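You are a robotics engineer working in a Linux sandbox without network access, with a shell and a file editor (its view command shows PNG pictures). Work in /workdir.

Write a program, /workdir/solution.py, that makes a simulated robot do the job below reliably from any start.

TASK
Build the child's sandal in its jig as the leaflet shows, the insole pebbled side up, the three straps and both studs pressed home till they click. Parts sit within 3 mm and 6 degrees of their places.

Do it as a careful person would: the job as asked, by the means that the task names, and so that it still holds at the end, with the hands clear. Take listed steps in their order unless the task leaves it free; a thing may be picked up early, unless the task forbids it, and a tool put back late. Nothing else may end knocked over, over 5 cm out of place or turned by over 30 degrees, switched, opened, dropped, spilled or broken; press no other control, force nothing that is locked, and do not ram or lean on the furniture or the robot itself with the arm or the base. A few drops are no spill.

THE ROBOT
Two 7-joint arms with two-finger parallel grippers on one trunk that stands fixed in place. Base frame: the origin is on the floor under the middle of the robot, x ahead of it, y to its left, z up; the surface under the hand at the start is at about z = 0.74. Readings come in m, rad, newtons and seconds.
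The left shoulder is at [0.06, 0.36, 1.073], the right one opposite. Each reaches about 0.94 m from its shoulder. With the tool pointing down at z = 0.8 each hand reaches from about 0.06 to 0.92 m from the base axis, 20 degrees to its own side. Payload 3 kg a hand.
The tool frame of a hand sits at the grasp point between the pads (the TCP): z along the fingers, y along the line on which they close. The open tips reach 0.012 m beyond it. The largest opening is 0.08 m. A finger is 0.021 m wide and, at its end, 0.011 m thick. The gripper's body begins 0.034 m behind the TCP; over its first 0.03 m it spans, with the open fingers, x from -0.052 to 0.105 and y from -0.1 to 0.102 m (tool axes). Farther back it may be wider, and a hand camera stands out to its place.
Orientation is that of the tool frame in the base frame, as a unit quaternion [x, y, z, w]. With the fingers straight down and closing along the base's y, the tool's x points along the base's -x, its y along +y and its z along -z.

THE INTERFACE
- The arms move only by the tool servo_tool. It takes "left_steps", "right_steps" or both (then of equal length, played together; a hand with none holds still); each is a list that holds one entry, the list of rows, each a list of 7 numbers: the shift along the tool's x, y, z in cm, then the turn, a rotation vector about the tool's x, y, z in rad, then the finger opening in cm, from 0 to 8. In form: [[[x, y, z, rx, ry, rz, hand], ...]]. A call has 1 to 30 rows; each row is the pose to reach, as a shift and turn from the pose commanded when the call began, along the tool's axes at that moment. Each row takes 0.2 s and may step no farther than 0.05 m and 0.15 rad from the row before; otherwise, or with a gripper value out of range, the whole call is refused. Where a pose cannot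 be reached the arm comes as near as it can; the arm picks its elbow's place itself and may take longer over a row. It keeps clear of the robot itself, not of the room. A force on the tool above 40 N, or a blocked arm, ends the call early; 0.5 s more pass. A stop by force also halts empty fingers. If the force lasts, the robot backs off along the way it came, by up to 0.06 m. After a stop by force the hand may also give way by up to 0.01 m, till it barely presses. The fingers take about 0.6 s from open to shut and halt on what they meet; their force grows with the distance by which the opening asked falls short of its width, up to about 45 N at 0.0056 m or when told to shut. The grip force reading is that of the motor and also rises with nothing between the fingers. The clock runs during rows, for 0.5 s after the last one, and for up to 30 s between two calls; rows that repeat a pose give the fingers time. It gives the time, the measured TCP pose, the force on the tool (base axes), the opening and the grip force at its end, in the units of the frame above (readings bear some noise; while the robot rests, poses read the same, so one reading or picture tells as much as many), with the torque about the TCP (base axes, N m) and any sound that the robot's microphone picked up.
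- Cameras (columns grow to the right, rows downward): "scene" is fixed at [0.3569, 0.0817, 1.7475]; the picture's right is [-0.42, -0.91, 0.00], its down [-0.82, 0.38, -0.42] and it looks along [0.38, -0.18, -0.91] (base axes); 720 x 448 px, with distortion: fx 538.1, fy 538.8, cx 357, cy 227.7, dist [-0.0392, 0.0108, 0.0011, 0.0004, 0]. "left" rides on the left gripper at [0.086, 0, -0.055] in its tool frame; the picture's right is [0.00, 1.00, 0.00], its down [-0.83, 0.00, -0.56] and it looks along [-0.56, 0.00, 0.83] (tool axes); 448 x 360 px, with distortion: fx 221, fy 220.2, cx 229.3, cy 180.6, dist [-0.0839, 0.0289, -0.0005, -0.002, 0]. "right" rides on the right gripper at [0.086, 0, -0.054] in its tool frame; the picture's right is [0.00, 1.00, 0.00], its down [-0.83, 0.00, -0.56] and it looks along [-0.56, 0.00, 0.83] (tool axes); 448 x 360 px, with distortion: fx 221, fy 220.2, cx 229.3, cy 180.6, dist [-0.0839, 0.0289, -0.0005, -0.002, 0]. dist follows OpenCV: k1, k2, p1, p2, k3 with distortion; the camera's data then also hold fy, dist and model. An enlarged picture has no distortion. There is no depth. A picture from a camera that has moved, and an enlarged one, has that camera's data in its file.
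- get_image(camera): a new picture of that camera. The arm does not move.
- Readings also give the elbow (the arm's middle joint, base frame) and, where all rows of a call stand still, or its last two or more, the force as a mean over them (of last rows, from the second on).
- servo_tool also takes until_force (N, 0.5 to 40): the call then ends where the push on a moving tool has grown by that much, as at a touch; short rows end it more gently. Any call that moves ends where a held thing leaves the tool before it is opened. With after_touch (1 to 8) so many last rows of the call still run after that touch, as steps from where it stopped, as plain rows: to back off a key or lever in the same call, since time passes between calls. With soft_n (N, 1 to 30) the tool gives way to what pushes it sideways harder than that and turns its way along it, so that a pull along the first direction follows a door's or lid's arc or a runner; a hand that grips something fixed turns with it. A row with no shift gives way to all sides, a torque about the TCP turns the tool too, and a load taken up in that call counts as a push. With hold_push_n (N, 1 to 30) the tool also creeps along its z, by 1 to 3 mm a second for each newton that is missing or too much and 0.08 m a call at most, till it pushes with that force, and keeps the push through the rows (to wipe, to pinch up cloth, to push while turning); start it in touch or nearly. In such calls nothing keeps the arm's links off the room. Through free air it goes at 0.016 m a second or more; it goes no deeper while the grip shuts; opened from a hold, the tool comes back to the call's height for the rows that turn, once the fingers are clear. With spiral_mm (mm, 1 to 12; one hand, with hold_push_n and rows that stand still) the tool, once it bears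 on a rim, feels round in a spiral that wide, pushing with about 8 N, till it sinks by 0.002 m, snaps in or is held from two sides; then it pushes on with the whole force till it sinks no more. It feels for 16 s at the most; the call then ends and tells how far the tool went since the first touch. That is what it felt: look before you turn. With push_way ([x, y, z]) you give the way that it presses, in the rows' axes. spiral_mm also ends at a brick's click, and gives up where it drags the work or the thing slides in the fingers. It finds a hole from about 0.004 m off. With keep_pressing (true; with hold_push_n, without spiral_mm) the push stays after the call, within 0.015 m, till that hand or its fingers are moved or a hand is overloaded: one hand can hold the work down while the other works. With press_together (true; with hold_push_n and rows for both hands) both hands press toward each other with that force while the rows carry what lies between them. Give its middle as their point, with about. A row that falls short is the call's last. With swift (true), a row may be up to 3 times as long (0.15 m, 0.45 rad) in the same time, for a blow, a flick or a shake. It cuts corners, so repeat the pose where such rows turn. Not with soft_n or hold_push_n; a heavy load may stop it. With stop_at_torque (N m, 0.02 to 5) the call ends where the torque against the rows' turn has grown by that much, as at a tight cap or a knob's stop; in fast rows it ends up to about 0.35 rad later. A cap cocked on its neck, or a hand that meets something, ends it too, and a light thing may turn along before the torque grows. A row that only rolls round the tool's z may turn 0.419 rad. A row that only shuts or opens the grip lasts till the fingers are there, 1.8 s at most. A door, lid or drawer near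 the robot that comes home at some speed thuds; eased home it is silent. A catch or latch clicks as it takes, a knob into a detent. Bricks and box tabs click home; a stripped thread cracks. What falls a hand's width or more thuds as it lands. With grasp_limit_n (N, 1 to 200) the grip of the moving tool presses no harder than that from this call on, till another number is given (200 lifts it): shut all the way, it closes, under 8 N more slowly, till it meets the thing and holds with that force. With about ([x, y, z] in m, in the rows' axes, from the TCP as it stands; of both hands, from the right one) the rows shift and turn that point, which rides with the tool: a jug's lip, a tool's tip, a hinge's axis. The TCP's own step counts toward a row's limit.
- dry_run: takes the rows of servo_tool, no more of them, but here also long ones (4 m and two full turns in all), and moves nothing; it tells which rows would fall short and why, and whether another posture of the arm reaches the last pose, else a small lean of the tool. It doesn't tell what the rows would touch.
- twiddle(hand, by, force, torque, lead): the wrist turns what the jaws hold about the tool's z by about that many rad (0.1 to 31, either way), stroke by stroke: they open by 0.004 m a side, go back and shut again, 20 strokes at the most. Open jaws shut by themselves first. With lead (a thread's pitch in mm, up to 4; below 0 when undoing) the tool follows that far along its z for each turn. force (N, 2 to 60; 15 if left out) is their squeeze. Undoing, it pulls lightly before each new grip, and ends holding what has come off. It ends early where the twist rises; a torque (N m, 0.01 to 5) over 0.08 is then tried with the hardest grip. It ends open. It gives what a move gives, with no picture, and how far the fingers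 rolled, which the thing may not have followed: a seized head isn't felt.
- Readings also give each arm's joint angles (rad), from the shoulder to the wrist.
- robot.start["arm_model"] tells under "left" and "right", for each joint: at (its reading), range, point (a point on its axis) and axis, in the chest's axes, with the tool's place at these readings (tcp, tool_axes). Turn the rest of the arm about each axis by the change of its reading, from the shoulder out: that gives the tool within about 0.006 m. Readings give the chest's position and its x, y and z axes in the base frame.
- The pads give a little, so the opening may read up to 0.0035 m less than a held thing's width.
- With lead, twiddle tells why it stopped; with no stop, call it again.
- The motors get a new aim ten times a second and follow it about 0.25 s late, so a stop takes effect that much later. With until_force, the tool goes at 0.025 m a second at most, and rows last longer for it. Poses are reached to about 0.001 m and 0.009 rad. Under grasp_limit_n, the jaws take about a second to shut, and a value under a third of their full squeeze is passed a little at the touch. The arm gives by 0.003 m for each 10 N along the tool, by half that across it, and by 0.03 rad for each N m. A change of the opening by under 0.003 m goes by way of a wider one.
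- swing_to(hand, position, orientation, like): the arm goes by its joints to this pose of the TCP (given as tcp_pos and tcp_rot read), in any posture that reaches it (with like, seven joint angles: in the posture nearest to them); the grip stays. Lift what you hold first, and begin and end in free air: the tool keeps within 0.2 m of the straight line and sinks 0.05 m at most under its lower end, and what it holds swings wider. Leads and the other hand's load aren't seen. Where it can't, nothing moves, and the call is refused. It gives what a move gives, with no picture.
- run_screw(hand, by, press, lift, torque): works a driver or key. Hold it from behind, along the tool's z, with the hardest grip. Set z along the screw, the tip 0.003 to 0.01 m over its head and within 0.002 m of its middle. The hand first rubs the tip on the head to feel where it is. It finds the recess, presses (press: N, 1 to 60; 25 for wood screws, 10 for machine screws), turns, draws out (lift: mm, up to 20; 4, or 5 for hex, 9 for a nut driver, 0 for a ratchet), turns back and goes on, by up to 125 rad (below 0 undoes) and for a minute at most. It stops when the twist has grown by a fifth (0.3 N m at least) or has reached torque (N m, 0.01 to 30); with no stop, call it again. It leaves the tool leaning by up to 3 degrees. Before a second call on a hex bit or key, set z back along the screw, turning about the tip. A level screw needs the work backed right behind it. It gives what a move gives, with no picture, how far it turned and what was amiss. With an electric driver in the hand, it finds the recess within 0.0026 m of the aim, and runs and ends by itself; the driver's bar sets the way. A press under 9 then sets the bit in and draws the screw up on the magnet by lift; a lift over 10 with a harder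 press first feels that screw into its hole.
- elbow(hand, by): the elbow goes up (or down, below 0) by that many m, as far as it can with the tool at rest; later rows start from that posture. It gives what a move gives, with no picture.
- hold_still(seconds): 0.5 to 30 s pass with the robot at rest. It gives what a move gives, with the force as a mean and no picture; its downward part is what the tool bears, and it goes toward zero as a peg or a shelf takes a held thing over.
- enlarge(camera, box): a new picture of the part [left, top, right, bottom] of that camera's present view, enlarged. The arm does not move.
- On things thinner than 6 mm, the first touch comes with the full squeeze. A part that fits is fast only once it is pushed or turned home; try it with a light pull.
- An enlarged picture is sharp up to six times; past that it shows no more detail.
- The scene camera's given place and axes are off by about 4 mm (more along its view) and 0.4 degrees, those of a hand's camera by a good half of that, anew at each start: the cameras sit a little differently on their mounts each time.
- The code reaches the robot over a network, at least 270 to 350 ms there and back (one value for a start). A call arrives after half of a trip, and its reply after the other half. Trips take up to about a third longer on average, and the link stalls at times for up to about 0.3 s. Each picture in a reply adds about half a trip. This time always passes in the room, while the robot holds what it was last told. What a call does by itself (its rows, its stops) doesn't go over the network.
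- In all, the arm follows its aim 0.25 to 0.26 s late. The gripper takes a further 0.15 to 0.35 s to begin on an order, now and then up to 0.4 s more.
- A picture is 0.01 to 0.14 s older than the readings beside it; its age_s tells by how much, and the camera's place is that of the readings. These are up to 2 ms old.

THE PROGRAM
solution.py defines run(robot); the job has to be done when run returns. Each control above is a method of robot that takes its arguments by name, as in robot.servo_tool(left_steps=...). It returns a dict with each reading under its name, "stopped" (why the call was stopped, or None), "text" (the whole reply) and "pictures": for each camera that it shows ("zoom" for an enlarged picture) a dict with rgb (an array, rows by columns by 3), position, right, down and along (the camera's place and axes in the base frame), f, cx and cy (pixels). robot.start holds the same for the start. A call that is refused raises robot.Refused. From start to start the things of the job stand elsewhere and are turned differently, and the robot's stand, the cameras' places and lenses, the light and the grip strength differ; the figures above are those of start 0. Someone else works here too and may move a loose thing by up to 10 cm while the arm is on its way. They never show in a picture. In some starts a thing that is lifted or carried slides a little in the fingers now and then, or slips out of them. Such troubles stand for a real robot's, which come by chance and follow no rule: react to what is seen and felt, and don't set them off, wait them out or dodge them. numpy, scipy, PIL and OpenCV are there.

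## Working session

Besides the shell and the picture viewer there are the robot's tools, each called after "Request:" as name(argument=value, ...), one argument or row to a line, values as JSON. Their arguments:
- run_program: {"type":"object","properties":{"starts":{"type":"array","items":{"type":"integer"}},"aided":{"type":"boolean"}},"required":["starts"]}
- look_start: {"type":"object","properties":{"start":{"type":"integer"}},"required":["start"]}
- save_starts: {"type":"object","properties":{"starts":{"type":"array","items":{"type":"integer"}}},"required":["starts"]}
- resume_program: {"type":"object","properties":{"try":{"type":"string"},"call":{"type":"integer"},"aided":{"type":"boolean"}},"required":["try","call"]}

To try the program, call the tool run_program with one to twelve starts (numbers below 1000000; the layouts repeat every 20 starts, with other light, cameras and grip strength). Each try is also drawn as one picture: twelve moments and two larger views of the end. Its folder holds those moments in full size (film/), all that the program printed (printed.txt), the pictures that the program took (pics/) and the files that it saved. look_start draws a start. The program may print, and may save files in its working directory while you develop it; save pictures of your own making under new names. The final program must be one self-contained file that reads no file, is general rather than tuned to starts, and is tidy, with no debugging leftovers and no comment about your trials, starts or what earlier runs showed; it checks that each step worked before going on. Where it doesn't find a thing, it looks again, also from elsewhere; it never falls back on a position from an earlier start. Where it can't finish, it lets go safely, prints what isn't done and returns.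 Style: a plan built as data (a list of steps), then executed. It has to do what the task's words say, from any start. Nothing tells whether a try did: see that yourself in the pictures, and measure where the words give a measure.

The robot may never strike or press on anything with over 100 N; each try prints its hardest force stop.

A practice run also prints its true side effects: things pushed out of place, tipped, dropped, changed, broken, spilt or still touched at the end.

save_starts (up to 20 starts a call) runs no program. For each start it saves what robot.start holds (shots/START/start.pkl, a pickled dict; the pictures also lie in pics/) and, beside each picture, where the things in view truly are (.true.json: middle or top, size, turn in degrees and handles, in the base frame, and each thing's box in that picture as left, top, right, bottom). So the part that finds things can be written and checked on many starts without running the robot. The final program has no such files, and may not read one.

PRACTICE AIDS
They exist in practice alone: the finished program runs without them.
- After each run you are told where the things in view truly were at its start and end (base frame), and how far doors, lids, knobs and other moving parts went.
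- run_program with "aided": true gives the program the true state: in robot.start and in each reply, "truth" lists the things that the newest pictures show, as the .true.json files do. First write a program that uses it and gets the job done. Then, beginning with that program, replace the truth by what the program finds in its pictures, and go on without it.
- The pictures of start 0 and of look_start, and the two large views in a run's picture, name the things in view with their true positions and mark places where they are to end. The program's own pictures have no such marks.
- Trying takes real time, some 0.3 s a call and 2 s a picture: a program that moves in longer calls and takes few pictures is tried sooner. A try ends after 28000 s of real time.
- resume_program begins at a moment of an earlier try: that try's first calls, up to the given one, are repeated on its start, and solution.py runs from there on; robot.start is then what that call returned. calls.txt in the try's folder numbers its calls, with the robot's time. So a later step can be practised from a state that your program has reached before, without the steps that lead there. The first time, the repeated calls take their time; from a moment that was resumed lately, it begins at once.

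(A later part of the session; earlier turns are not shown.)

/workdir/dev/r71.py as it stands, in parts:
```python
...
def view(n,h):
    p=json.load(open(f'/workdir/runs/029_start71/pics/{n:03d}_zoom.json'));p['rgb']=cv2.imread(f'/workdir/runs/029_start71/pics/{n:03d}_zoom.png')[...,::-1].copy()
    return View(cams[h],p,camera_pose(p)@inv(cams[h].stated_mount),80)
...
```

```bash
cd /workdir && cat src/60_bench.py src/80_plan.py; cat dev/hooks.py; cat mk.sh
```

```text
# ---------------------------------------------------------------- keeping track of the bench

SURE, LIKELY, FAINT = 0.5, 0.25, 0.18
TRAVEL_HEIGHT, CARRY_HEIGHT, CLEARANCE = 85.0, 45.0, 15.0
BENCH_FRONT, BENCH_SIDE = 190.0, 447.0
BOARDS = {"strap board": (0, -220, 0), "sole board": (0, 225, 0)}
LOOKOUTS = ((480, 170), (580, 230), (400, 300))
CALIBRATION = ((-90, 0, 220, 0), (0, 90, 370, 0), (90, 0, 220, 38), (0, -70, 190, -8),
               (-120, 0, 330, 38))
SURVEY_AREAS = ((-80, -260, 0), (130, -260, 0), (20, 0, 0), (0, 225, 0))
SEARCH_AREAS = ((0, 0, 0), (-80, -260, 0), (130, -260, 0), (0, 225, 0), (0, -450, 0), (-130, 0, 0),
                (200, -380, 0), (150, 330, 0), (-100, 380, 0))
SEARCH_SHIFTS = ((0, 0, 0), (50, 50, 0), (-50, -50, 0))
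JIG_ENDS = ((-88, 0, 0), (88, 0, 0))
BARE_PLATE = [(x, y, 0) for x in (-100, -80, -60, 60, 80, 100) for y in (-56, 56)]
PARTS, CLUTTER = tuple(GRASPS), clutter_mesh()


class Bench:
    """Where things are, and the moves and pictures that keep that up to date."""

    def __init__(self, robot):
        readings = dict(robot.start)
        self.hands = [Hand(robot, readings, side) for side in HANDS]
        self.active = list(self.hands)
        self.places, self.first_seen, self.latest_views, self.snags = {}, {}, [], []
        self.lookouts = itertools.cycle(LOOKOUTS)
        self.search_shifts = {name: itertools.cycle(SEARCH_SHIFTS) for name in PARTS}

    def shapes(self, *left_out):
        return [(KINDS[name].mesh, at) for name, at in self.places.items() if name not in left_out]

    def relief(self, *left_out):
        clutter = [(CLUTTER, self.places["jig"])] if "jig" in self.places else []
        return Relief(self.shapes(*left_out) + clutter, self.snags)

    def centre(self, name):
        return apply(self.places[name], KINDS[name].mesh.centre)

    # ------------------------------------------------------------ getting about

    def raised(self, hand, tools, relief):
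        """The poses, lifted so far that the hand and its load pass over everything."""
        points = np.vstack([BODY_SKIN[::3], finger_points(min(hand.opening, hand.asked), 8)[::5]])
        if hand.load:
            points = np.vstack([points, apply(hand.load.held, hand.load.kind.mesh.cloud[:300])])
        floor = TABLE + (CARRY_HEIGHT if hand.load else TRAVEL_HEIGHT)
        lift = np.maximum(CLEARANCE - relief.headroom(tools, points, 18),
                          floor - apply(tools, points)[..., 2].min(1))
        tools = tools.copy()
        tools[:, 2, 3] += np.maximum(lift, 0)
        return tools

    def glide(self, hand, target, detour=True):
        """Goes up, and over to the lowest safe point above the target."""
        relief = self.relief()
        start, end = self.raised(hand, np.array([hand.aim, target]), relief)
        postures = hand.arm.solve(np.array([start, end]))[0]
        if np.abs(postures[0] - hand.posture).max() > 0.6:
            postures[0] = hand.posture
        path = hand.arm.forward(np.linspace(*postures, 40))[0]
        extra = max(0, (self.raised(hand, path, relief) - path)[:, 2, 3].max() - 4)
        if extra > 70 and detour:
            self.glide(hand, hand.halfway, False)
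            return self.glide(hand, target, False)
        start, high = shift(z=extra) @ start, shift(z=extra) @ end
        if start[2, 3] > hand.aim[2, 3] + 3:
            hand.move(start, step=25)
        if not hand.swing(high, postures[1]):
            if detour:
                self.glide(hand, hand.halfway, False)
                return self.glide(hand, target, False)
            hand.move(*(shift(z=extra + 10) @ path[::3]), high, step=30)
        if extra > 3 and hand.feel(end, 10, 5):
            raise Trouble(f"the {hand.side} hand met something")

    def travel(self, hand, target):
        """Like glide, once the other hand is out of the way."""
        for other in self.active:
            if other is not hand:
                self.glide(other, other.park)
        self.active = [hand]
        return self.glide(hand, target)

    # ------------------------------------------------------------ looking

    def vantage(self, point, distance, earlier=(), hands=None, name=None, pitches=(0, -20, 35)):
        """Brings a camera to a free, easy place to see a point from, unlike those of the earlier
        views and with the named thing in plain sight. Gives the hand, if one can."""
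        relief, choices = self.relief(), []
        marks = apply(self.places[name], KINDS[name].mesh.cloud[:25]) if name else point[None]
        slants = np.array([33, 22, 44, 54])
        for pitch, hand in itertools.product(pitches, hands or self.hands):
            if pitch != pitches[0] and min(choice[0] for choice in choices) < 7:
                break
            mount = hand.camera.stated_mount[:3, 3]
            tools = np.array([pose(point) @ turn(Z, azimuth) @ DOWN @ turn(Y, pitch)
                              @ pose(apply(turn(Y, -slant), -distance * Z) - mount)
                              for azimuth in range(0, 360, 30) for slant in slants])
            tools = self.raised(hand, tools, relief)
            postures, strain = hand.arm.solve(tools)
            eyes = apply(tools, mount[None])[:, 0]
            cost = strain + 3 * np.linalg.norm(eyes - point, axis=1) / distance
            cost += np.tile(np.abs(slants - pitch - 33) / 12, 12) + 1.5 * (hand not in self.active)
            cost += 0.25 * np.abs(postures - hand.posture).max(1)
            for view in earlier:
                cost += np.clip(90 - angle(tools[:, :3, 1], view.tool[:3, 1]), 0, 90) / 22
            for k in np.argsort(cost)[:12]:
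                hidden = np.zeros(len(marks), bool)
                for mesh, at in self.shapes(name) if name else ():
                    hidden |= mesh.hides(apply(inv(at), eyes[k]), apply(inv(at), marks), 1.5)
                choices.append((cost[k] + 5 * hidden.mean(), hand, tools[k]))
        cost, hand, tool = min(choices, key=lambda choice: choice[0])
        if not np.isfinite(cost):
            return None
        self.travel(hand, tool)
        if hand.asked < 70:
            hand.set_fingers(80)
        return hand

    def look_twice(self, point, radius, earlier=(), name=None, distance=None):
        views = list(earlier)
        for _ in range(2):
            hand = self.vantage(point, distance or 160 + radius, views, name=name)
            views += [hand.look(point, radius)] if hand else []
        return views[len(earlier):]

    def supported(self, name, at, relief):
        """Whether a thing at this pose rests on something, and not inside the table."""
        mesh = KINDS[name].mesh
        return (apply(at, mesh.points)[:, 2].min() > TABLE - 3
                and relief.headroom(at[None], np.vstack([mesh.points, mesh.cloud]), 3)[0] < 4)

    def inset(self, points):
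        """How far points lie within the front and side edges of the bench."""
        if "jig" not in self.places:
            return np.full(points.shape[:-1], np.inf)
        local = apply(inv(self.places["jig"]), points)
        return np.minimum(local[..., 0] + BENCH_FRONT, BENCH_SIDE - np.abs(local[..., 1]))

    def guesses(self, kind, views, covered, tumbled, rejected):
        """Places where a thing may lie, each with the views that show it, the most likely first."""
        scored = []
        for spot in likely_spots(kind, views, covered, self.inset):
            showing = [view for view in views
                       if view.inside(view.project(spot), 10) and view.unhidden(spot[None], ())[0]]
            showing = sorted(showing, key=lambda view: pixel_size(view, spot))[:3]
            if showing and all(np.linalg.norm((spot - place)[:2]) > 20 for place in rejected):
                score = silhouette_search(kind, showing, spot, tumbled, 1)[0][0]
                score *= min(1, 0.7 * len(showing)) * (1 if self.inset(spot) > -30 else 0.5)
                scored.append((score, spot, showing))
        return [guess[1:] for guess in sorted(scored, key=lambda guess: -guess[0])]

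    def sightings(self, name, views, rejected=()):
        """Fits of a thing at the likely places in the views, the best first."""
        kind, others, relief, fits = KINDS[name], self.shapes(name), self.relief(name), []
        covered = self.shapes(name, *BOARDS) if kind.colour in ("grey", "steel", "black") else []
        searches = [(kind, covered, False), (kind, covered, True)]
        if kind.rim:
            searches.append((kind.rim, self.shapes(name, "jig", "sole", *BOARDS), True))
        for look, hidden, tumbled in searches:
            for spot, showing in self.guesses(look, views, hidden, tumbled, rejected)[:3]:
                fit = recognise(kind, showing, spot, others, tumbled)
                if self.supported(name, fit.pose, relief):
                    if fit.grade >= SURE and len(showing) > 1:
                        return [fit]
                    fits.append(fit)
        return sorted(fits, key=lambda fit: -fit.grade)

    def sight_jig(self):
        """Finds the jig and the leaflet behind it, roughly, and each time from other places. The
        cameras don't agree yet, so each picture is fitted alone."""
        for x, y in itertools.islice(self.lookouts, len(LOOKOUTS)):
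            self.active += [hand for hand in self.hands if hand not in self.active]
            views = []
            for hand in self.active:
                side = hand.outward
                self.glide(hand, shift(x, side * y, 1040) @ turn(Z, -15 * side) @ DOWN)
                views.append(hand.look())
            self.places.clear()
            fits = [fit for view in views for fit in self.sightings("jig", [view])]
            if fits and best_of(*fits).grade >= SURE:
                break
        else:
            raise Trouble("the jig is not in sight")
        self.places["jig"] = best_of(*fits).pose
        starts = [shift(*self.centre("jig")[:2] + (x, y), TABLE) @ turn(Z, yaw)
                  for x in (170, 205, 240) for y in (-54, -18, 18, 54) for yaw in (-11, 0, 11)]
        fits = [fit_at_rest(KINDS["leaflet"], at, [view]) for at in starts for view in views]
        self.places["leaflet"] = best_of(*fits).pose

    def calibrate(self, hand):
        """Measures the jig and a camera's mount together, with the jig tried both ways round."""
        camera, views, outcomes = hand.camera, [], []
        for x, y, distance, pitch in CALIBRATION:
            point = self.centre("jig") + (x, y, 0)
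            if self.vantage(point, distance, views[-4:], [hand], pitches=[pitch]):
                views += [hand.look(end, 50) for end in apply(self.places["jig"], JIG_ENDS)]
        for yaw in (0, 180):
            camera.error = np.eye(4)
            fit = refine(KINDS["jig"], self.places["jig"] @ turn(Z, yaw), views, (), SLIDING,
                         (14, *COARSE, *FINE[2:]), camera)
            outcomes.append((np.median([grade or 0 for grade in fit.grades]), fit, camera.error))
        grade, fit, error = max(outcomes, key=lambda outcome: outcome[0])
        if grade < SURE:
            camera.error = np.eye(4)
            raise Trouble(f"the {hand.side} camera shows no clear jig")
        self.places["jig"], camera.error = fit.pose, error
        camera.balance(views, apply(fit.pose, BARE_PLATE))

    def find_jig(self):
        self.sight_jig()
        for hand in self.hands:
            self.calibrate(hand)

    def survey(self):
        """Measures the leaflet's stand again, and finds the boards and, roughly, every part."""
        jig, views, doubtful = self.places["jig"], [], {}
        for area in apply(jig, SURVEY_AREAS)[::-1 if self.active[0].side == "left" else 1]:
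            views += self.look_twice(area, 230, distance=320)
        starts = [shift(y=y) @ self.places["leaflet"] for y in range(-50, 51, 25)]
        fits = [fit_at_rest(KINDS["leaflet"], at, views) for at in starts]
        self.places["leaflet"] = best_of(*fits).pose
        for name, place in BOARDS.items():
            spot = apply(jig, place)
            near = sorted(views, key=lambda v: np.linalg.norm(v.project(spot) - v.size / 2))
            self.places[name] = recognise(KINDS[name], near[:4], spot).pose
        for name in sorted(PARTS, key=lambda name: KINDS[name].colour == "grey"):
            fits = self.sightings(name, views)
            if fits and fits[0].grade > LIKELY:
                self.places[name] = fits[0].pose
            if not fits or fits[0].grade < SURE:
                doubtful[name] = fits[:4]
        self.look_for([name for name, fits in doubtful.items() if not self.confirm(name, fits, [])])

    def look_for(self, names):
        """Examines things that are not needed yet, so that the hands can keep clear of them."""
        for name in names:
            try:
                self.examine(name)
            except Trouble as trouble:
                print(f"For now, {trouble}.")

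    def measure(self, name, earlier=()):
        """Fits a thing to two close pictures of its last known place. Tells whether it is there."""
        kind, others = KINDS[name], self.shapes(name)
        views = self.look_twice(self.centre(name), kind.mesh.radius + 14, earlier, name=name)
        self.latest_views = views
        if not views:
            return False
        fit = fit_at_rest(kind, self.places[name], views, others)
        for tumbled in (False, True):
            if fit.grade < SURE + 0.15 or not (fit.level or tumbled):
                fit = best_of(fit, recognise(kind, views, self.centre(name), others, tumbled))
        there = fit.grade >= SURE and self.supported(name, fit.pose, self.relief(name))
        if there:
            self.places[name] = fit.pose
            self.first_seen.setdefault(name, self.centre(name))
        return there

    def confirm(self, name, fits, rejected):
        """Measures a thing at each of the fits in turn, till it is found at one. Adds the places
        where it is not to the rejected ones."""
        for fit in fits:
            centre = apply(fit.pose, KINDS[name].mesh.centre)
            if fit.grade > FAINT and all(np.linalg.norm(centre - place) > 10 for place in rejected):
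                self.places[name] = fit.pose
                if self.measure(name):
                    return True
                rejected.append(centre)
        self.places.pop(name, None)
        return False

    def examine(self, name):
        """Measures a thing; if it isn't where it was, searches ever more of the bench for it. A
        repeated search looks from other places."""
        if name in self.places and (self.measure(name) or self.measure(name, self.latest_views)):
            return
        areas = [self.centre(name)] if name in self.places else []
        areas += list(apply(self.places["jig"], SEARCH_AREAS) + next(self.search_shifts[name]))
        rejected = []
        self.places.pop(name, None)
        for area in areas:
            views = self.look_twice(area, 220, distance=300)
            if self.confirm(name, self.sightings(name, views, rejected)[:2], rejected):
                return
        raise Trouble(f"the {name} is nowhere in sight")


# ---------------------------------------------------------------- the job

POCKET = Seat(entry=BED - POCKET_FLOOR, proud=15)
SOCKET = Seat(entry=TAB, lead_in=3.5, clicks=True)
POST = Seat(entry=7, lead_in=2, clicks=True)

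PLAN = [
    Looking(Bench.find_jig),
    Looking(Bench.survey),
    Fitting("sole", "jig", shift(), Seat(entry=10, lead_in=4)),
    Fitting("cushion", "sole", shift(*POCKETS["cushion"], POCKET_FLOOR), POCKET),
    Fitting("shank", "sole", shift(*POCKETS["shank"], POCKET_FLOOR), POCKET),
    Fitting("ring", "sole", shift(*POCKETS["ring"], POCKET_FLOOR), POCKET),
    Fitting("core", "ring", shift(), POCKET),
    Check(("cushion", "shank", "ring", "core")),
    Fitting("insole", "sole", shift(z=BED), Seat(entry=RIM - BED, proud=3)),
    Fitting("toe strap", "sole", shift(*SOCKETS["toe strap"], RIM), SOCKET),
    Fitting("instep strap", "sole", shift(*SOCKETS["instep strap"], RIM), SOCKET),
    Fitting("heel strap", "sole", shift(*SOCKETS["heel strap"], RIM), SOCKET),
    Fitting("pink stud", "toe strap", shift(z=POST_FOOT["toe strap"]), POST),
    Fitting("yellow stud", "instep strap", shift(z=POST_FOOT["instep strap"]), POST),
    Check(("sole", "insole", "toe strap", "instep strap", "heel strap",
           "pink stud", "yellow stud")),
]


def run(robot):
    builder = Builder(robot)
    try:
        for step in PLAN:
            builder.carry_out(step)
        print("The sandal is built.")
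    except Trouble as trouble:
        missing = [step.part for step in PLAN
                   if isinstance(step, Fitting) and step.part not in builder.done]
        print(f"Stopped, because {trouble}. Not done: {', '.join(missing) or 'the last check'}.")
    builder.withdraw()


# ================= development hooks (not part of the final program)
import pickle as _pk, time as _tm, traceback as _tb
_LOG=[None];_ST={'n':0,'clock':0,'truth':{}}
def _log(*a):
    if _LOG[0] is None: _LOG[0]=open('dev.txt','w')
    def f(x):
        if isinstance(x,np.ndarray): return np.array2string(x,precision=1,suppress_small=True,separator=',').replace(' ','')
        return f'{x:.2f}' if isinstance(x,float) else str(x)
    print(f"[{_ST['n']} {_ST['clock']:.0f}s]",*map(f,a),file=_LOG[0],flush=True)
def _d(name,at):
    c=apply(at,KINDS[name].mesh.centre);return f'({c[0]:.1f},{c[1]:.1f},{c[2]:.1f}) y{np.degrees(np.arctan2(at[1,0],at[0,0])):.1f} t{angle(at[:3,2],Z):.1f}'
def _e(T): return np.r_[T[:3,3],np.degrees(rotvec(T))]
_KN={id(k):n for n,k in KINDS.items()}
def _pack(r):
    r=dict(r);r['pictures']={k:{**p,'rgb':cv2.imencode('.png',p['rgb'])[1]} for k,p in (r.get('pictures') or {}).items()};return r
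class _Rec:
    def __init__(s,robot,save=True):
        _ST.setdefault('start',robot.start);s._r=robot;s.start=robot.start;s.Refused=robot.Refused;s._f=open('rec.pkl','wb') if save else None
        if save: _pk.dump(('start',{},_pack(robot.start)),s._f)
    def __getattr__(s,name):
        def call(**kw):
            _ST['n']+=1
            if _ST['n']>_ST.get('max',1100): raise RuntimeError('dev abort: too many calls')
            try: r=getattr(s._r,name)(**kw)
            except s.Refused as x:
                _log('REFUSED',name,str(x)[:300])
                if s._f: _pk.dump((name,kw,str(x)),s._f);s._f.flush()
                raise
            if s._f: _pk.dump((name,kw,_pack(r)),s._f);s._f.flush()
            _ST['clock']=r.get('clock',_ST['clock'])
            if r['stopped'] and 'as much as was asked' not in r['stopped']: _log('STOP',r['stopped'][:200])
            for l in r['text'].split('\n'):
                if 'sound' in l.lower() or 'heard' in l.lower() or 'microphone' in l.lower(): _log('SOUND',l[:200])
            return r
        return call
def _wrap(owner,name,after=None,before=None):
    g=globals() if owner is None else None
    old=g[name] if g else getattr(owner,name)
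    def new(*a,**k):
        if before: before(*a,**k)
        t=_tm.process_time();r=old(*a,**k)
        if after: after(r,_tm.process_time()-t,*a,**k)
        return r
    if g: g[name]=new
    else: setattr(owner,name,new)
_G=lambda f:[None if g is None else round(g,2) for g in f.grades]
_wrap(Bench,'sightings',lambda r,t,s,n,*a,**k:_log('sight',n,[(_d(n,f.pose),round(float(f.grade),2)) for f in r[:3]],t))
_wrap(Bench,'find_jig',lambda r,t,s:_log('jig',_d('jig',s.places['jig']),'leaflet',_d('leaflet',s.places['leaflet']),*[np.r_[h.camera.error[:3,3],1000*rotvec(h.camera.error)] for h in s.hands],t))
_wrap(Bench,'survey',lambda r,t,s:_log('boards',*[_d(n,s.places[n]) for n in BOARDS],t))
_wrap(Bench,'measure',lambda r,t,s,n,*a:_log('measure',n,r,_d(n,s.places[n]),[round(agreement(v,KINDS[n],s.places[n],s.shapes(n)) or -1,2) for v in s.latest_views],t))
_MF=[]
def _meas(s,n,*a):
    if not _MF: _MF.append(open('meas.pkl','wb'))
    _pk.dump((_ST['n'],n,dict(s.places)),_MF[0]);_MF[0].flush()
_wrap(Bench,'measure',None,_meas)
_wrap(Builder,'plan',lambda r,t,s,st:_log('plan',r[0],r[1].hand.side,'final' if r[1].final else ('PASS ' if r[1].onward else 'stage ')+_d(r[0],r[1].goal)+f' gap{r[1].gap} slack{r[1].grasp.slack}',f'w{r[1].grasp.width} tilt {angle((s.bench.places[r[0]]@r[1].grasp.tool)[:3,2],-Z):.0f}/{angle((r[1].goal@r[1].grasp.tool)[:3,2],-Z):.0f}',t) if r[1] else _log('plan NONE',t))
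_wrap(Builder,'grip',lambda r,t,s,n,c:_log('picked',n,c.hand.opening))
def _pre(s,h,*a,**k): _ST['held']=h.load.held.copy()
_wrap(Builder,'check_load',lambda r,t,s,h:_log('load','shift',apply(h.load.held,h.load.kind.mesh.centre)-apply(_ST['held'],h.load.kind.mesh.centre),'rot',np.degrees(rotvec(h.load.held@inv(_ST['held']))),'open',h.opening),_pre)
_wrap(Builder,'offset',lambda r,t,s,st:_log('offset',st.part,np.array(r),apply(s.bench.places[st.part],KINDS[st.part].mesh.centre)-apply(s.goal(st),KINDS[st.part].mesh.centre),'base',_d(st.base,s.bench.places[st.base])) if r[0]<25 else None)
_wrap(Builder,'press',None,lambda s,st:_log('PRESS',st.part))
def _save(r,t,s,st,**k):
    b=s.bench;_pk.dump(dict(places=b.places,done=list(s.done),errors=[h.camera.error for h in b.hands],aims=[(h.aim,h.asked) for h in b.hands],active=[h.side for h in b.active]),open(f"state{_ST['n']}.pkl",'wb'));_log('DONE',st.part)
_wrap(Builder,'fit',_save)
_wrap(Hand,'feel',lambda r,t,s,w,f,*a,**k:_log('felt',f,'at',(s.tool-w)[:3,3],s.force) if r else None)
Builder.note=lambda s,*a:_log(*a)
PLAN[0].method,PLAN[1].method=Bench.find_jig,Bench.survey
_print=print
def print(*a,**k):
    if 'file' not in k:
        _log('PRINT',*a);_ST.setdefault('p',[]).append(a)
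        if _ST['p'][-3:]==[a]*3 and ('nowhere' in a[0] or 'no hand' in a[0] or 'no finger' in a[0]): raise RuntimeError('dev abort')
    _print(*a,**k)
_run=run
def run(robot,save=True):
    t=_tm.time()
    try: _run(_Rec(robot,save))
    except Exception:
        _log(_tb.format_exc()[-900:])
    _log('END real',_tm.time()-t,'cpu',_tm.process_time())
#!/bin/bash
cd /workdir; cat src/*.py > solution.py
if [ "$1" != final ]; then cat dev/hooks.py >> solution.py; else sed -i '/^ *self\.note(/d' solution.py; fi
if [ -n "$2" ]; then cat $2 >> solution.py; fi; python3 -c "import solution"
```

```bash
cd /workdir && cat src/40_arms.py src/10_geometry.py
```

```text
# ---------------------------------------------------------------- arms

def between(keys, step, spin=6.5):
    """Poses that lead through the keys in steps of at most so many mm and degrees."""
    path = []
    for a, b in zip(keys, keys[1:]):
        move, roll = b[:3, 3] - a[:3, 3], rotvec(b @ inv(a))
        count = int(max(np.linalg.norm(move) / step, np.degrees(np.linalg.norm(roll)) / spin)) + 1
        path += [nudge(a, np.r_[move, roll] * (k + 1) / count, a[:3, 3]) for k in range(count)]


class Arm:
    """One arm's kinematics, worked out for many postures at a time."""

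    def __init__(self, model, chest):
        self.zero = np.array(model["at"])
        self.low, self.high = (np.array(model["range"]) + (0.15, -0.15)).T
        self.low[3], self.low[5] = 0.68, -0.1
        self.points = apply(chest, 1000 * np.array(model["point"]))
        self.axes = unit(np.array(model["axis"])) @ chest[:3, :3].T
        self.tool = chest @ pose(1000 * np.array(model["tcp"]), np.array(model["tool_axes"]).T)

    def forward(self, postures):
        """The tool's poses, a point on each joint's axis, and the axes."""
        moved = np.tile(np.eye(4), (len(postures), 1, 1))
        points, axes = [], []
        for point, axis, by in zip(self.points, self.axes, (postures - self.zero).T):
            points.append(moved[:, :3, :3] @ point + moved[:, :3, 3])
            axes.append(moved[:, :3, :3] @ axis)
            rotation = Rotation.from_rotvec(by[:, None] * axis).as_matrix()
            moved[:, :3, :3] = moved[:, :3, :3] @ rotation
            moved[:, :3, 3] = points[-1] - moved[:, :3, :3] @ point
        return moved @ self.tool, np.stack(points, 1), np.stack(axes, 1)

    def solve(self, targets):
        """Elbow-up postures for tool poses, and the strain of each (infinite if out of reach)."""
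        postures = np.tile(self.zero, (len(targets), 1))
        ahead, now = targets[:, :3, 3] - self.points[0], self.tool[:3, 3] - self.points[0]
        bearing = np.arctan2(ahead[:, 1], ahead[:, 0]) - np.arctan2(now[1], now[0])
        postures[:, 0] += bearing * self.axes[0, 2]
        weights = np.array([1, 1, 1, 1, 1, 1, 8.0])
        for _ in range(22):
            tools, points, axes = self.forward(postures)
            error = np.c_[(targets - tools)[:, :3, 3] / 300, rotvec(targets @ inv(tools))]
            slopes = np.concatenate([np.cross(axes, tools[:, None, :3, 3] - points) / 300, axes], 2)
            slopes *= weights[:, None]
            normal = slopes @ slopes.transpose(0, 2, 1) + np.diag([1, 1, 4, 1, 1, 1, 1]) * 2e-3
            pull = slopes @ error[..., None]
            pull[:, 2, 0] -= 1e-3 * postures[:, 2]
            step = np.linalg.solve(normal, pull)[..., 0]
            postures += weights * step / np.maximum(1, np.abs(step).max(1, keepdims=True) / 0.4)
            postures[:, :6] = np.clip(postures[:, :6], self.low[:6], self.high[:6])
        middle = (self.low[6] + self.high[6]) / 2
        postures[:, 6] = (postures[:, 6] - middle + np.pi) % (2 * np.pi) - np.pi + middle
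        spare = np.minimum(postures - self.low, self.high - postures)
        usable = (np.linalg.norm(error, axis=1) < 0.003) & (spare[:, 6] > 0.05)
        usable &= points[:, 5, 2] > TABLE + 130
        across = -points[:, 6, 1] * np.sign(self.points[0, 1])
        usable &= across < np.minimum(290, points[:, 6, 0] - 60)
        strain = np.clip(1 - spare / 0.4, 0, 1) ** 2 @ (1, 1, 1, 3, 1, 1, 1)
        return postures, np.where(usable, strain, np.inf)


class Hand:
    """Moves one arm and its fingers, and takes pictures with its camera."""

    def __init__(self, robot, readings, side):
        self.robot, self.readings, self.side = robot, readings, side
        chest = pose(1000 * np.array(readings["chest position"]),
                     np.array(readings["chest axes"]).T)
        self.arm = Arm(readings["arm_model"][side], chest)
        self.camera = Camera(readings["pictures"][side], self.tool, self.opening)
        self.aim, self.asked = self.tool, 80.0
        self.clicks, self.load = 0, None
        self.outward = 1 if side == "left" else -1
        self.park = shift(380, 550 * self.outward, 1000) @ DOWN
        self.halfway = shift(560, 200 * self.outward, 950) @ DOWN

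    @property
    def tool(self):
        return pose(1000 * np.array(self.readings[self.side + "_tcp_pos"]),
                    Rotation.from_quat(self.readings[self.side + "_tcp_rot"]).as_matrix())

    @property
    def opening(self):
        return 1000 * self.readings[self.side + "_opening"]

    @property
    def force(self):
        return np.array(self.readings[self.side + "_ft_force"])

    @property
    def torque(self):
        return 1000 * np.array(self.readings[self.side + "_wrist_torque"])

    @property
    def posture(self):
        return np.array(self.readings[self.side + "_joint angles"])

    def call(self, control, **arguments):
        try:
            reply = getattr(self.robot, control)(**arguments)
        except self.robot.Refused as refusal:
            raise Trouble(f"the robot refused a call ({refusal})") from refusal
        self.readings.update(reply)
        sounds = " ".join(re.findall("heard:.*", reply["text"]))
        self.clicks += sounds.count("snap") + sounds.count("click") - sounds.count("pop")
        return reply

    def follow(self, path, **options):
        """Plays poses as rows. Gives the reason if it was stopped on the way."""
        while len(path):
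            relative = inv(self.aim) @ path[:30]
            openings = np.full(len(relative), self.asked)
            rows = np.c_[relative[:, :3, 3] / 10, rotvec(relative), openings / 10]
            count = np.cumprod(np.linalg.norm(rows[:, 3:6], axis=1) < 2.0).sum()
            steps = {self.side + "_steps": [rows[:count].tolist()]}
            reply = self.call("servo_tool", **steps, **options)
            stopped, short = reply["stopped"], np.linalg.norm((path[count - 1] - self.tool)[:3, 3])
            if not stopped and short > 2 and "out of reach" in reply["text"]:
                stopped = "out of reach"
            if stopped:
                way = between([self.aim, *path[:count]], 0.1)
                nearest = way[np.linalg.norm((way - self.tool)[:, :3, 3], axis=1).argmin()]
                self.aim = nearest if "on the row's line" in stopped else self.tool
                return stopped
            self.aim, path = path[count - 1], path[count:]
        return None

    def move(self, *keys, step=20.0):
        """Goes through the poses along straight lines, in free air."""
        stopped = self.follow(between([self.aim, *keys], step))
        if stopped:
            raise Trouble(f"the {self.side} hand was stopped ({stopped})")

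    def swing(self, target, posture):
        """Goes by the joints, so that the arm ends in a known posture. Tells whether it could."""
        position, orientation = target[:3, 3] / 1000, Rotation.from_matrix(target[:3, :3]).as_quat()
        try:
            stopped = self.call("swing_to", hand=self.side, position=position.tolist(),
                                orientation=orientation.tolist(), like=posture.tolist())["stopped"]
        except Trouble:
            return False
        self.aim = self.tool if stopped else target
        if stopped:
            raise Trouble(f"the {self.side} hand was stopped ({stopped})")
        if self.load:
            self.call("hold_still", seconds=0.5)
        return True

    def feel(self, target, force, step=0.6):
        """Goes slowly toward a pose till it meets that force. Tells whether it did."""
        return bool(self.follow(between([self.aim, target], step), until_force=force))

    def weigh(self):
        """How hard the tool is pulled down while it rests."""
        return -self.call("hold_still", seconds=2)[self.side + "_mean force"][2]

    def set_fingers(self, opening, **options):
        self.asked = float(np.clip(opening, 0, 80))
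        self.follow(np.array([self.aim] * 2), **options)

    def look(self, point=None, radius=None):
        """A picture of a ball in the base frame, or of the whole view."""
        camera = self.camera
        corners = np.array([(0, 0), camera.size])
        if point is not None:
            local = apply(inv(self.tool @ camera.stated_mount), point)
            half = max(30, camera.f * radius * np.linalg.norm(local) / local[2] ** 2)
            half = np.minimum(half * camera.size / camera.size[1], camera.size / 2)
            middle = camera.f * local[:2] / local[2] + camera.middle
            middle = np.clip(middle, half, camera.size - half)
            corners = np.array([middle - half, middle + half])
        reply = self.call("enlarge", camera=self.side, box=corners.astype(int).ravel().tolist())
        return View(camera, reply["pictures"]["zoom"], self.tool, self.opening)
"""Builds the child's sandal in its jig, following the leaflet.

The job is the list PLAN at the end of this file. Every part is found by fitting its shape to
pictures from the hand cameras, gripped in a way that suits both where it lies and where it goes,
measured again in the fingers, set in under a force guard and checked before the next step.

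Lengths are millimetres, angles degrees unless marked, poses 4 x 4 matrices in the base frame.
"""
import copy
import itertools
import re
from dataclasses import dataclass, replace
from typing import Callable

import cv2
import numpy as np
from scipy import fft, ndimage
from scipy.spatial.transform import Rotation

X, Y, Z = np.eye(3)
TABLE = 740.0
HANDS = ("left", "right")


class Trouble(Exception):
    """A step did not go as expected."""


# ---------------------------------------------------------------- poses

def unit(v):
    return v / (np.linalg.norm(v, axis=-1, keepdims=True) + 1e-12)


def pose(position=(0, 0, 0), rotation=np.eye(3)):
    out = np.eye(4)
    out[:3, :3], out[:3, 3] = rotation, position
    return out


def shift(x=0.0, y=0.0, z=0.0):
    return pose((x, y, z))


def turn(axis, degrees):
    return pose(rotation=Rotation.from_rotvec(np.multiply(axis, degrees), degrees=True).as_matrix())


def inv(T):
    return np.linalg.inv(T)


def apply(T, points):
    """Moves points by one pose, or by each of a stack of poses."""
    points = np.asarray(points, float)
    if T.ndim == 2:
        return points @ T[:3, :3].T + T[:3, 3]
    return points @ T[:, :3, :3].transpose(0, 2, 1) + T[:, None, :3, 3]


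def rotvec(T):
    return Rotation.from_matrix(T[..., :3, :3]).as_rotvec()


def nudge(T, twist, about):
    """Shifts a pose by twist[:3] and turns it by twist[3:] (rad) about a point."""
    R = Rotation.from_rotvec(twist[3:]).as_matrix()
    return pose(about + twist[:3] - R @ about, R) @ T


def angle(a, b):
    return np.degrees(np.arccos(np.clip(np.sum(unit(a) * unit(b), axis=-1), -1, 1)))


def aligned(a, b):
    """The shortest turn that takes direction a to direction b."""
    axis = np.cross(a, b)
    if np.linalg.norm(axis) < 1e-6:
        axis = np.cross(a, X if abs(a[0]) < 0.9 else Y)
    return turn(unit(axis), angle(a, b))


DOWN = turn(Y, 180)
```

```bash
cd /workdir && cat > dev/mont.py <<'E'
import sys,cv2,numpy as np
d=sys.argv[1];out=sys.argv[2];ns=sys.argv[3:]
ims=[]
for n in ns:
    im=cv2.imread(f'{d}/pics/{int(n):03d}_zoom.png');im=cv2.resize(im,(320,int(320*im.shape[0]/im.shape[1])),interpolation=cv2.INTER_AREA)
    c=np.zeros((258,320,3),np.uint8);c[:min(258,im.shape[0])]=im[:258];cv2.putText(c,n,(3,16),0,.55,(0,255,255),2);ims.append(c)
while len(ims)%4: ims.append(np.zeros_like(ims[0]))
cv2.imwrite(out,np.vstack([np.hstack(ims[i:i+4]) for i in range(0,len(ims),4)]))
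E
python3 dev/mont.py runs/050_start126 pics/m126a.png 382 384 392 402 404 419 421 437 439 454 456 458 472 474 476 479 481 483 485 489 491 493 505 507; grep -n enlarge runs/050_start126/calls.txt | awk -F: '{print $2}' | awk '{print $1}' | tr '\n' ' ' | head -c 700; ls runs/050_start126/pics/*zoom.png | xargs -n1 basename | sed 's/_zoom.png//' | sort -n | tr '\n' ' ' | head -c 800
```

```text
2 4 7 8 10 11 13 14 16 17 19 20 23 24 26 27 29 30 32 33 35 36 38 40 42 44 46 48 50 52 54 56 60 68 70 85 87 90 92 95 104 106 115 117 119 121 124 133 135 145 147 149 151 154 162 164 173 175 177 179 183 192 194 204 206 208 210 222 224 226 228 230 232 234 236 239 247 249 261 263 265 267 271 279 281 300 302 304 306 309 318 320 339 341 343 345 348 357 359 374 376 378 380 383 391 393 407 409 411 413 416 424 426 428 431 433 435 437 440 442 444 447 456 458 499 501 503 505 508 517 519 561 563 565 567 570 579 581 622 624 626 628 631 640 642 682 684 686 688 691 700 702 736 738 740 742 745 754 756 796 798 801 819 821 823 825 828 837 839 841 844 846 848 850 852 854 856 859 876 878 880 882 886 895 897 938 002 004 008 009 012 013 016 017 019 020 023 024 028 029 032 033 035 036 039 040 042 043 047 050 052 055 057 060 062 065 068 070 075 085 087 105 107 111 113 117 127 129 140 142 144 147 150 160 162 174 176 178 180 184 193 195 205 207 209 211 216 226 228 238 241 243 245 258 260 262 265 267 269 271 273 276 285 287 300 302 304 306 311 319 321 341 343 346 348 351 360 362 382 384 387 389 392 402 404 419 421 424 426 429 437 439 454 456 458 460 463 472 474 476 479 481 483 485 489 491 493 496 505 507 550 552 554 556 559 569 571 614 616 618 620 623 633 635 677 679 681 683 686 695 697 738 740 742 745 748 757 759 794 796 798 800 803 812 814 855 857 860 879 881 883 885 888 897 899 902 905 907 909 911 913 915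 917 920 938 940 942 944 948 957 959 1001 1003 1005 1007 1010 1019 1021 1063 1065 1067 1069 1072 
```

View /workdir/pics/m126a.png

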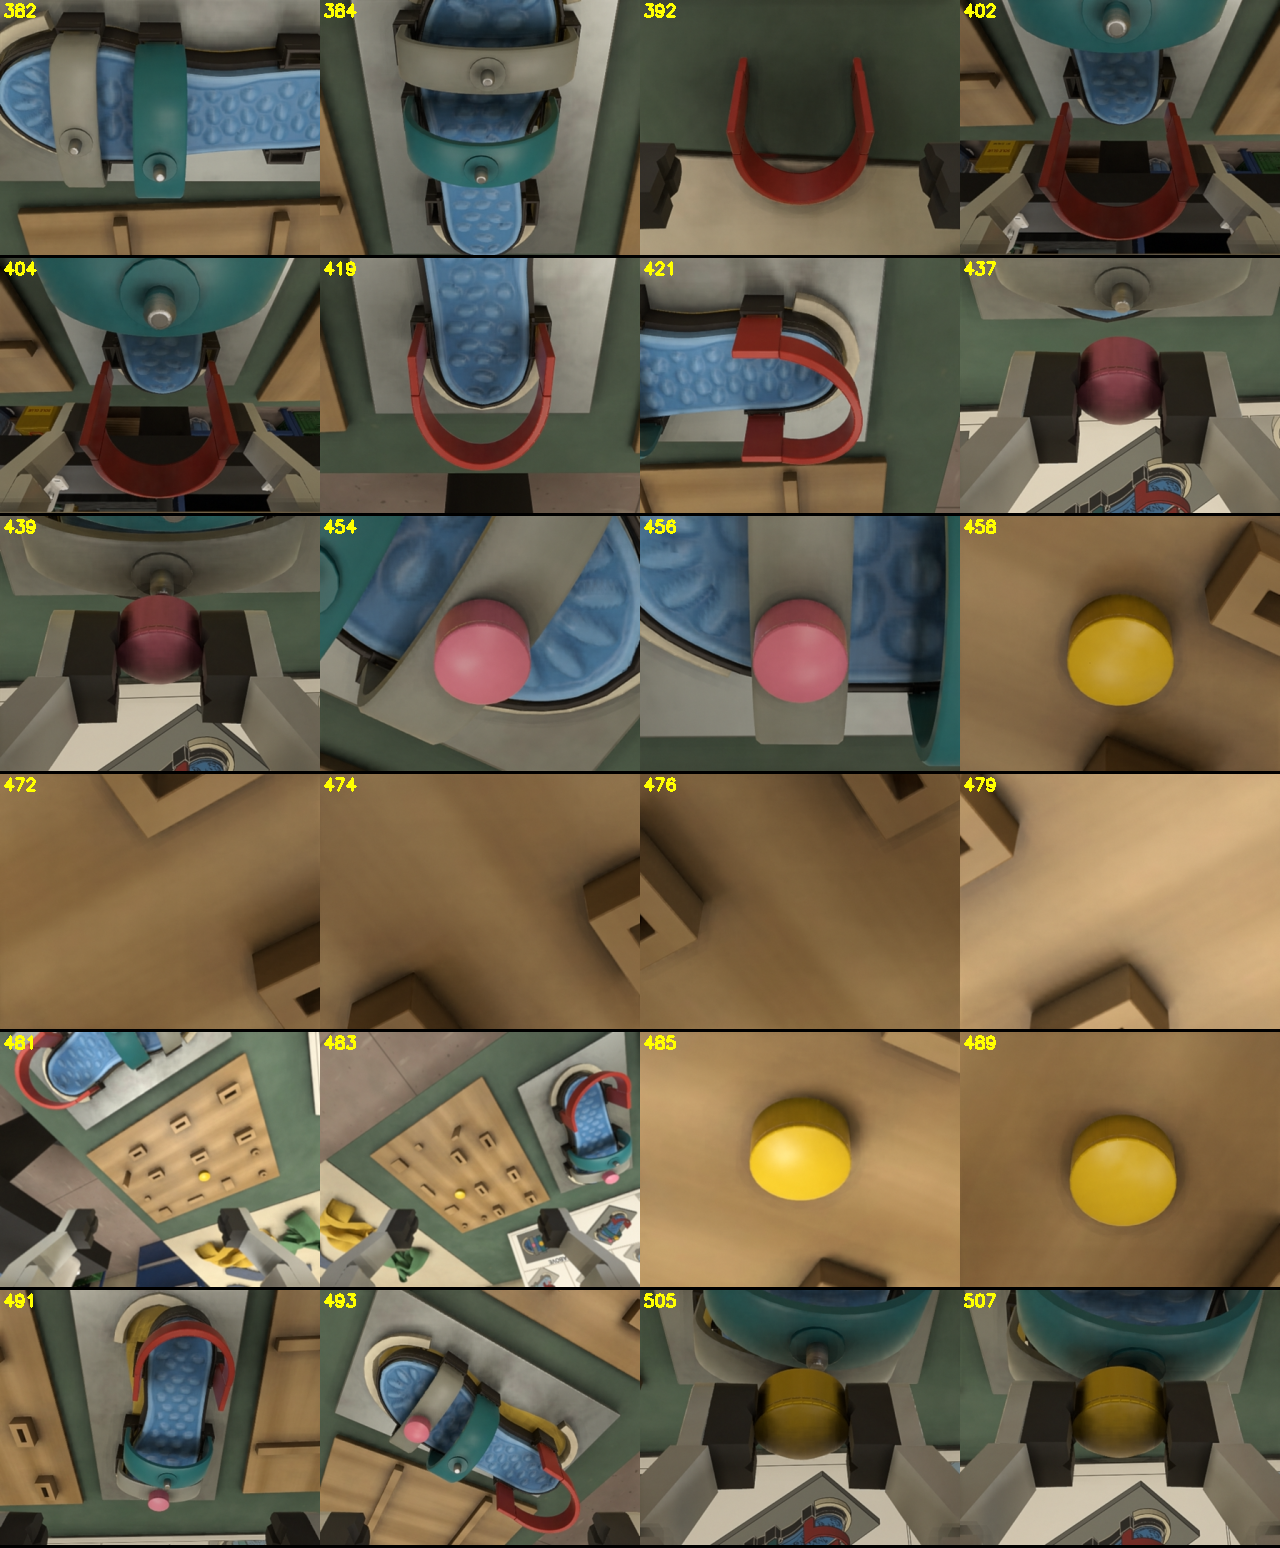

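```bash
cd /workdir && cat dev/cal1.py; cat runs/050_start126/pics/454_zoom.json; sed -n 1,140p src/30_vision.py
```

```text
from load import *
import json,os
np.set_printoptions(precision=2,suppress=True,linewidth=200)
d=pickle.load(open('/workdir/shots/108/start.pkl','rb'))
MOUNT={h:inv(toolof(d,h))@camera_pose(d['pictures'][h]) for h in HANDS}
def pic(p):
    x=json.load(open(p+'.json'));x['rgb']=cv2.imread(p+'.png')[:,:,::-1].copy();return x
def setup(r):
    b=Bench(type('R',(),{'start':d}))
    for h in b.hands:
        p=pic(f'{r}/pics/000_{h.side}');h.camera=Camera(p,camera_pose(p)@inv(MOUNT[h.side]),80)
    Z_=sorted(glob.glob(r+'/pics/*zoom.json'),key=lambda s:int(os.path.basename(s).split('_')[0]))
    def view(k,h):
        p=pic(Z_[k][:-5]);cam=b.hands[h].camera
        return View(cam,p,camera_pose(p)@inv(cam.stated_mount),80)
    return b,view,len(Z_)
def runs(*pats):
    return [r for p in pats for r in sorted(glob.glob(f'/workdir/runs/{p}_start*'))]
jig=KINDS['jig']
def med(f): return np.median([g or 0 for g in f.grades])
if __name__=='__main__':
  for r in runs(*sys.argv[1:]):
    b,view,n=setup(r)
    fits=b.sightings('jig',[view(0,0),view(1,1)]);at=fits[0].pose
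    out=f'{os.path.basename(r):13s} rough {fits[0].grade:.2f} yaw {np.degrees(np.arctan2(at[1,0],at[0,0])):.0f}'
    for h in (0,1):
        if n<12+10*h or (h and '108' in r): break
        views=[view(2+10*h+k,h) for k in range(10)];cam=b.hands[h].camera
        res=[];t=time.time()
        for a in (0,180):
            cam.error=np.eye(4)
            s=fit_at_rest(jig,at@turn(Z,a),views[2::3])
            cam.error=np.eye(4)
            f=refine(jig,at@turn(Z,a),views,(),SLIDING,COARSE+FINE[2:],cam)
            cam.error=np.eye(4)
            g=refine(jig,s.pose,views,(),SLIDING,COARSE+FINE[2:],cam)
            res.append((s.grade,med(f),med(g),g.pose,mismatch(jig,f.pose,g.pose)[0],cam.error))
        best=max(res,key=lambda x:x[2]);at=best[3]
        out+=' | '+' / '.join(f'{x[0]:.2f} {x[1]:.2f} {x[2]:.2f}' for x in res)+f' d{best[4]:.2f} e{np.linalg.norm(best[5][:3,3]):.1f}'
    print(out,flush=True)
{"position": [0.6179, 0.1015, 0.9697], "right": [0.8658, 0.5003, 0.0022], "down": [0.4136, -0.7181, 0.5597], "along": [0.2817, -0.4837, -0.8287], "f": 1309.7, "cx": 228.5, "cy": 212.8, "age_s": 0.018}

# ---------------------------------------------------------------- pictures

# Colours as segments in (log red/green, log blue/green), balanced on the grey of the fingers.
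COLOURS = {
    "grey": ((-0.03, 0.0), (0.03, -0.08)), "mat": ((-0.12, -0.09), (-0.26, -0.17)),
    "wood": ((0.12, -0.19), (0.34, -0.52)), "yellow": ((0.06, -0.55), (0.2, -1.6)),
    "blue": ((-0.17, 0.16), (-0.5, 0.42)), "purple": ((0.16, 0.3), (0.5, 0.75)),
    "green": ((-0.32, -0.36), (-0.7, -0.8)), "orange": ((0.36, -0.38), (0.8, -0.95)),
    "teal": ((-0.28, 0.03), (-1.2, 0.1)), "pink": ((0.22, 0.1), (0.65, 0.2)),
    "red": ((0.6, -0.1), (1.3, -0.3)), "beige": ((0.04, -0.2), (0.08, -0.3)),
    "dusk": ((0.08, -0.04), (0.16, -0.08)),
}


def colour_gaps(logs):
    """How far each pixel, given as the logarithms of its channels, is from each of the colours."""
    hue, gaps = (logs[..., ::2] - logs[..., 1:2]).astype(np.float32), []
    for a, b in np.array(list(COLOURS.values()), np.float32):
        t = np.clip((hue - a) @ (b - a) / np.sum((b - a) ** 2), 0, 1)
        gaps.append(cv2.magnitude(*cv2.split(hue - a - t[..., None] * (b - a))))
    return np.array(gaps)


def camera_pose(picture):
    axes = np.array([picture["right"], picture["down"], picture["along"]]).T
    return pose(1000 * np.array(picture["position"]), Rotation.from_matrix(axes).as_matrix())


class Camera:
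    """A hand camera: its lens, its stated mount, the measured error of that, and its white."""

    def __init__(self, picture, tool, opening):
        self.f, self.middle = picture["f"], np.array([picture["cx"], picture["cy"]])
        self.size = np.array(picture["rgb"].shape[1::-1])
        self.mounts, self.error = [], np.eye(4)
        view = View(self, picture, tool, opening)
        spots = [(10, side * (opening / 2 + 18 + d), -15 - 1.5 * d)
                 for side in (1, -1) for d in np.linspace(-2, 2, 9)]
        self.white = np.median(sample(view.rgb, view.project(apply(tool, spots))), 0) + 8.0

    def balance(self, views, points):
        """Takes the white from points on the jig's plate, a steadier grey than the fingers'."""
        seen = [sample(view.rgb, view.project(points))[view.unhidden(points, ())] for view in views]
        self.white = (np.median(np.vstack(seen), 0) + 8.0) * (0.86, 0.84, 0.85)

    @property
    def stated_mount(self):
        mean = np.mean(self.mounts, 0)
        return pose(mean[:3, 3], Rotation.from_matrix(mean[:3, :3]).as_matrix())


def sample(image, pixels):
    pixels = np.asarray(pixels, np.float32)
    flat = pixels.reshape(-1, pixels.shape[-2], 2)
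    values = cv2.remap(image, flat[..., 0], flat[..., 1], cv2.INTER_LINEAR,
                       borderMode=cv2.BORDER_REPLICATE)
    return values.reshape(pixels.shape[:-1] + image.shape[2:])


class View:
    """One picture without distortion, and where it was taken from."""

    def __init__(self, camera, picture, tool, opening):
        self.camera, self.stated = camera, camera_pose(picture)
        camera.mounts.append(inv(tool) @ self.stated)
        self.tool = self.stated @ inv(camera.stated_mount)
        self.f, self.middle = picture["f"], np.array([picture["cx"], picture["cy"]])
        self.rgb, self.fingers, self.masks = picture["rgb"], finger_mesh(opening), {}
        self.size = np.array(self.rgb.shape[1::-1])
        if picture.get("dist") is not None:
            lens, ideal = (np.array([[self.f, 0, self.middle[0]], [0, fy, self.middle[1]], Z])
                           for fy in (picture["fy"], self.f))
            self.rgb = cv2.undistort(self.rgb, lens, np.array(picture["dist"], float), None, ideal)
        self.lab = cv2.cvtColor(self.rgb.astype(np.float32) / 255, cv2.COLOR_RGB2Lab)

    @property
    def pose(self):
        return self.stated @ self.camera.error

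    @property
    def eye(self):
        return self.pose[:3, 3]

    def project(self, points):
        local = apply(inv(self.pose), points)
        return local[..., :2] / np.maximum(local[..., 2:], 1) * self.f + self.middle

    def inside(self, pixels, margin=0.0):
        return ((pixels >= margin) & (pixels <= self.size - 1 - margin)).all(-1)

    def beside(self, things):
        """The part of the picture that is clear of these (mesh, pose) things."""
        free = np.ones(self.rgb.shape[:2], np.uint8)
        for mesh, at in things:
            corners = apply(at, mesh.points)
            ahead = apply(inv(self.pose), corners)[:, 2] > 20
            pixels = np.rint(self.project(corners)).astype(np.int32)
            for face in pixels[mesh.faces[ahead[mesh.faces].all(1)]]:
                cv2.fillConvexPoly(free, face, 0)
        return cv2.erode(free, np.ones((5, 5), np.uint8)) > 0

    def mask(self, colour, lenient=False):
        """Where the picture has this colour; for "open", where the fingers leave it free."""
        if not self.masks:
            smooth = cv2.GaussianBlur(self.rgb, (3, 3), 0.6)
            logs, clipped = np.log((smooth + 8.0) / self.camera.white), smooth > 245
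            gaps = colour_gaps(logs)
            nearest, light = gaps.argmin(0), logs.mean(-1)
            found = {name: nearest == k for k, name in enumerate(COLOURS)}
            found["blue"] |= clipped[..., 2] & (logs[..., 0] < logs[..., 1] - 0.1)
            found["black"] = (found["grey"] | found["dusk"]) & (light < -0.25)
            found["paper"] = (found["grey"] | found["beige"]) & (light > 0.3)
            found["grey"] = found["grey"] & (light > -0.9)
            found["steel"] = found["grey"] | found["paper"] | found["dusk"] & (light > 0.3)
            found["shine"] = light > 0.15
            size = 2 * int(np.clip(3 * self.f * self.pose[2, 2] / (TABLE - self.eye[2]), 2, 20)) + 1
            ridge = cv2.morphologyEx(light, cv2.MORPH_TOPHAT, np.ones((size, size), np.uint8))
            found["ridge"] = found["grey"] & (ridge > 0.15)
            found["open"] = self.beside([(self.fingers, self.tool)])
            gaps = np.minimum(gaps, colour_gaps(logs + 0.2 * clipped))
            close = {name: gap < 0.14 for name, gap in zip(COLOURS, gaps)}
            close["black"] = close["grey"] & (light < 0)
            close["steel"] = close["grey"] & (light > -0.9)
            self.masks = {name: (mask, mask | close.get(name, False))
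                          for name, mask in found.items()}
        return self.masks[colour][lenient].astype(np.float32)

    def unhidden(self, points, others):
        """Which points are in the picture and not behind the fingers or the (mesh, pose) others."""
        seen = self.inside(self.project(points), 3)
        for mesh, at in [(self.fingers, self.tool), *others]:
            back = inv(at)
            seen[seen] = ~mesh.hides(apply(back, self.eye), apply(back, points[seen]), 2.2)
        return seen


# ---------------------------------------------------------------- fitting shapes to pictures
```

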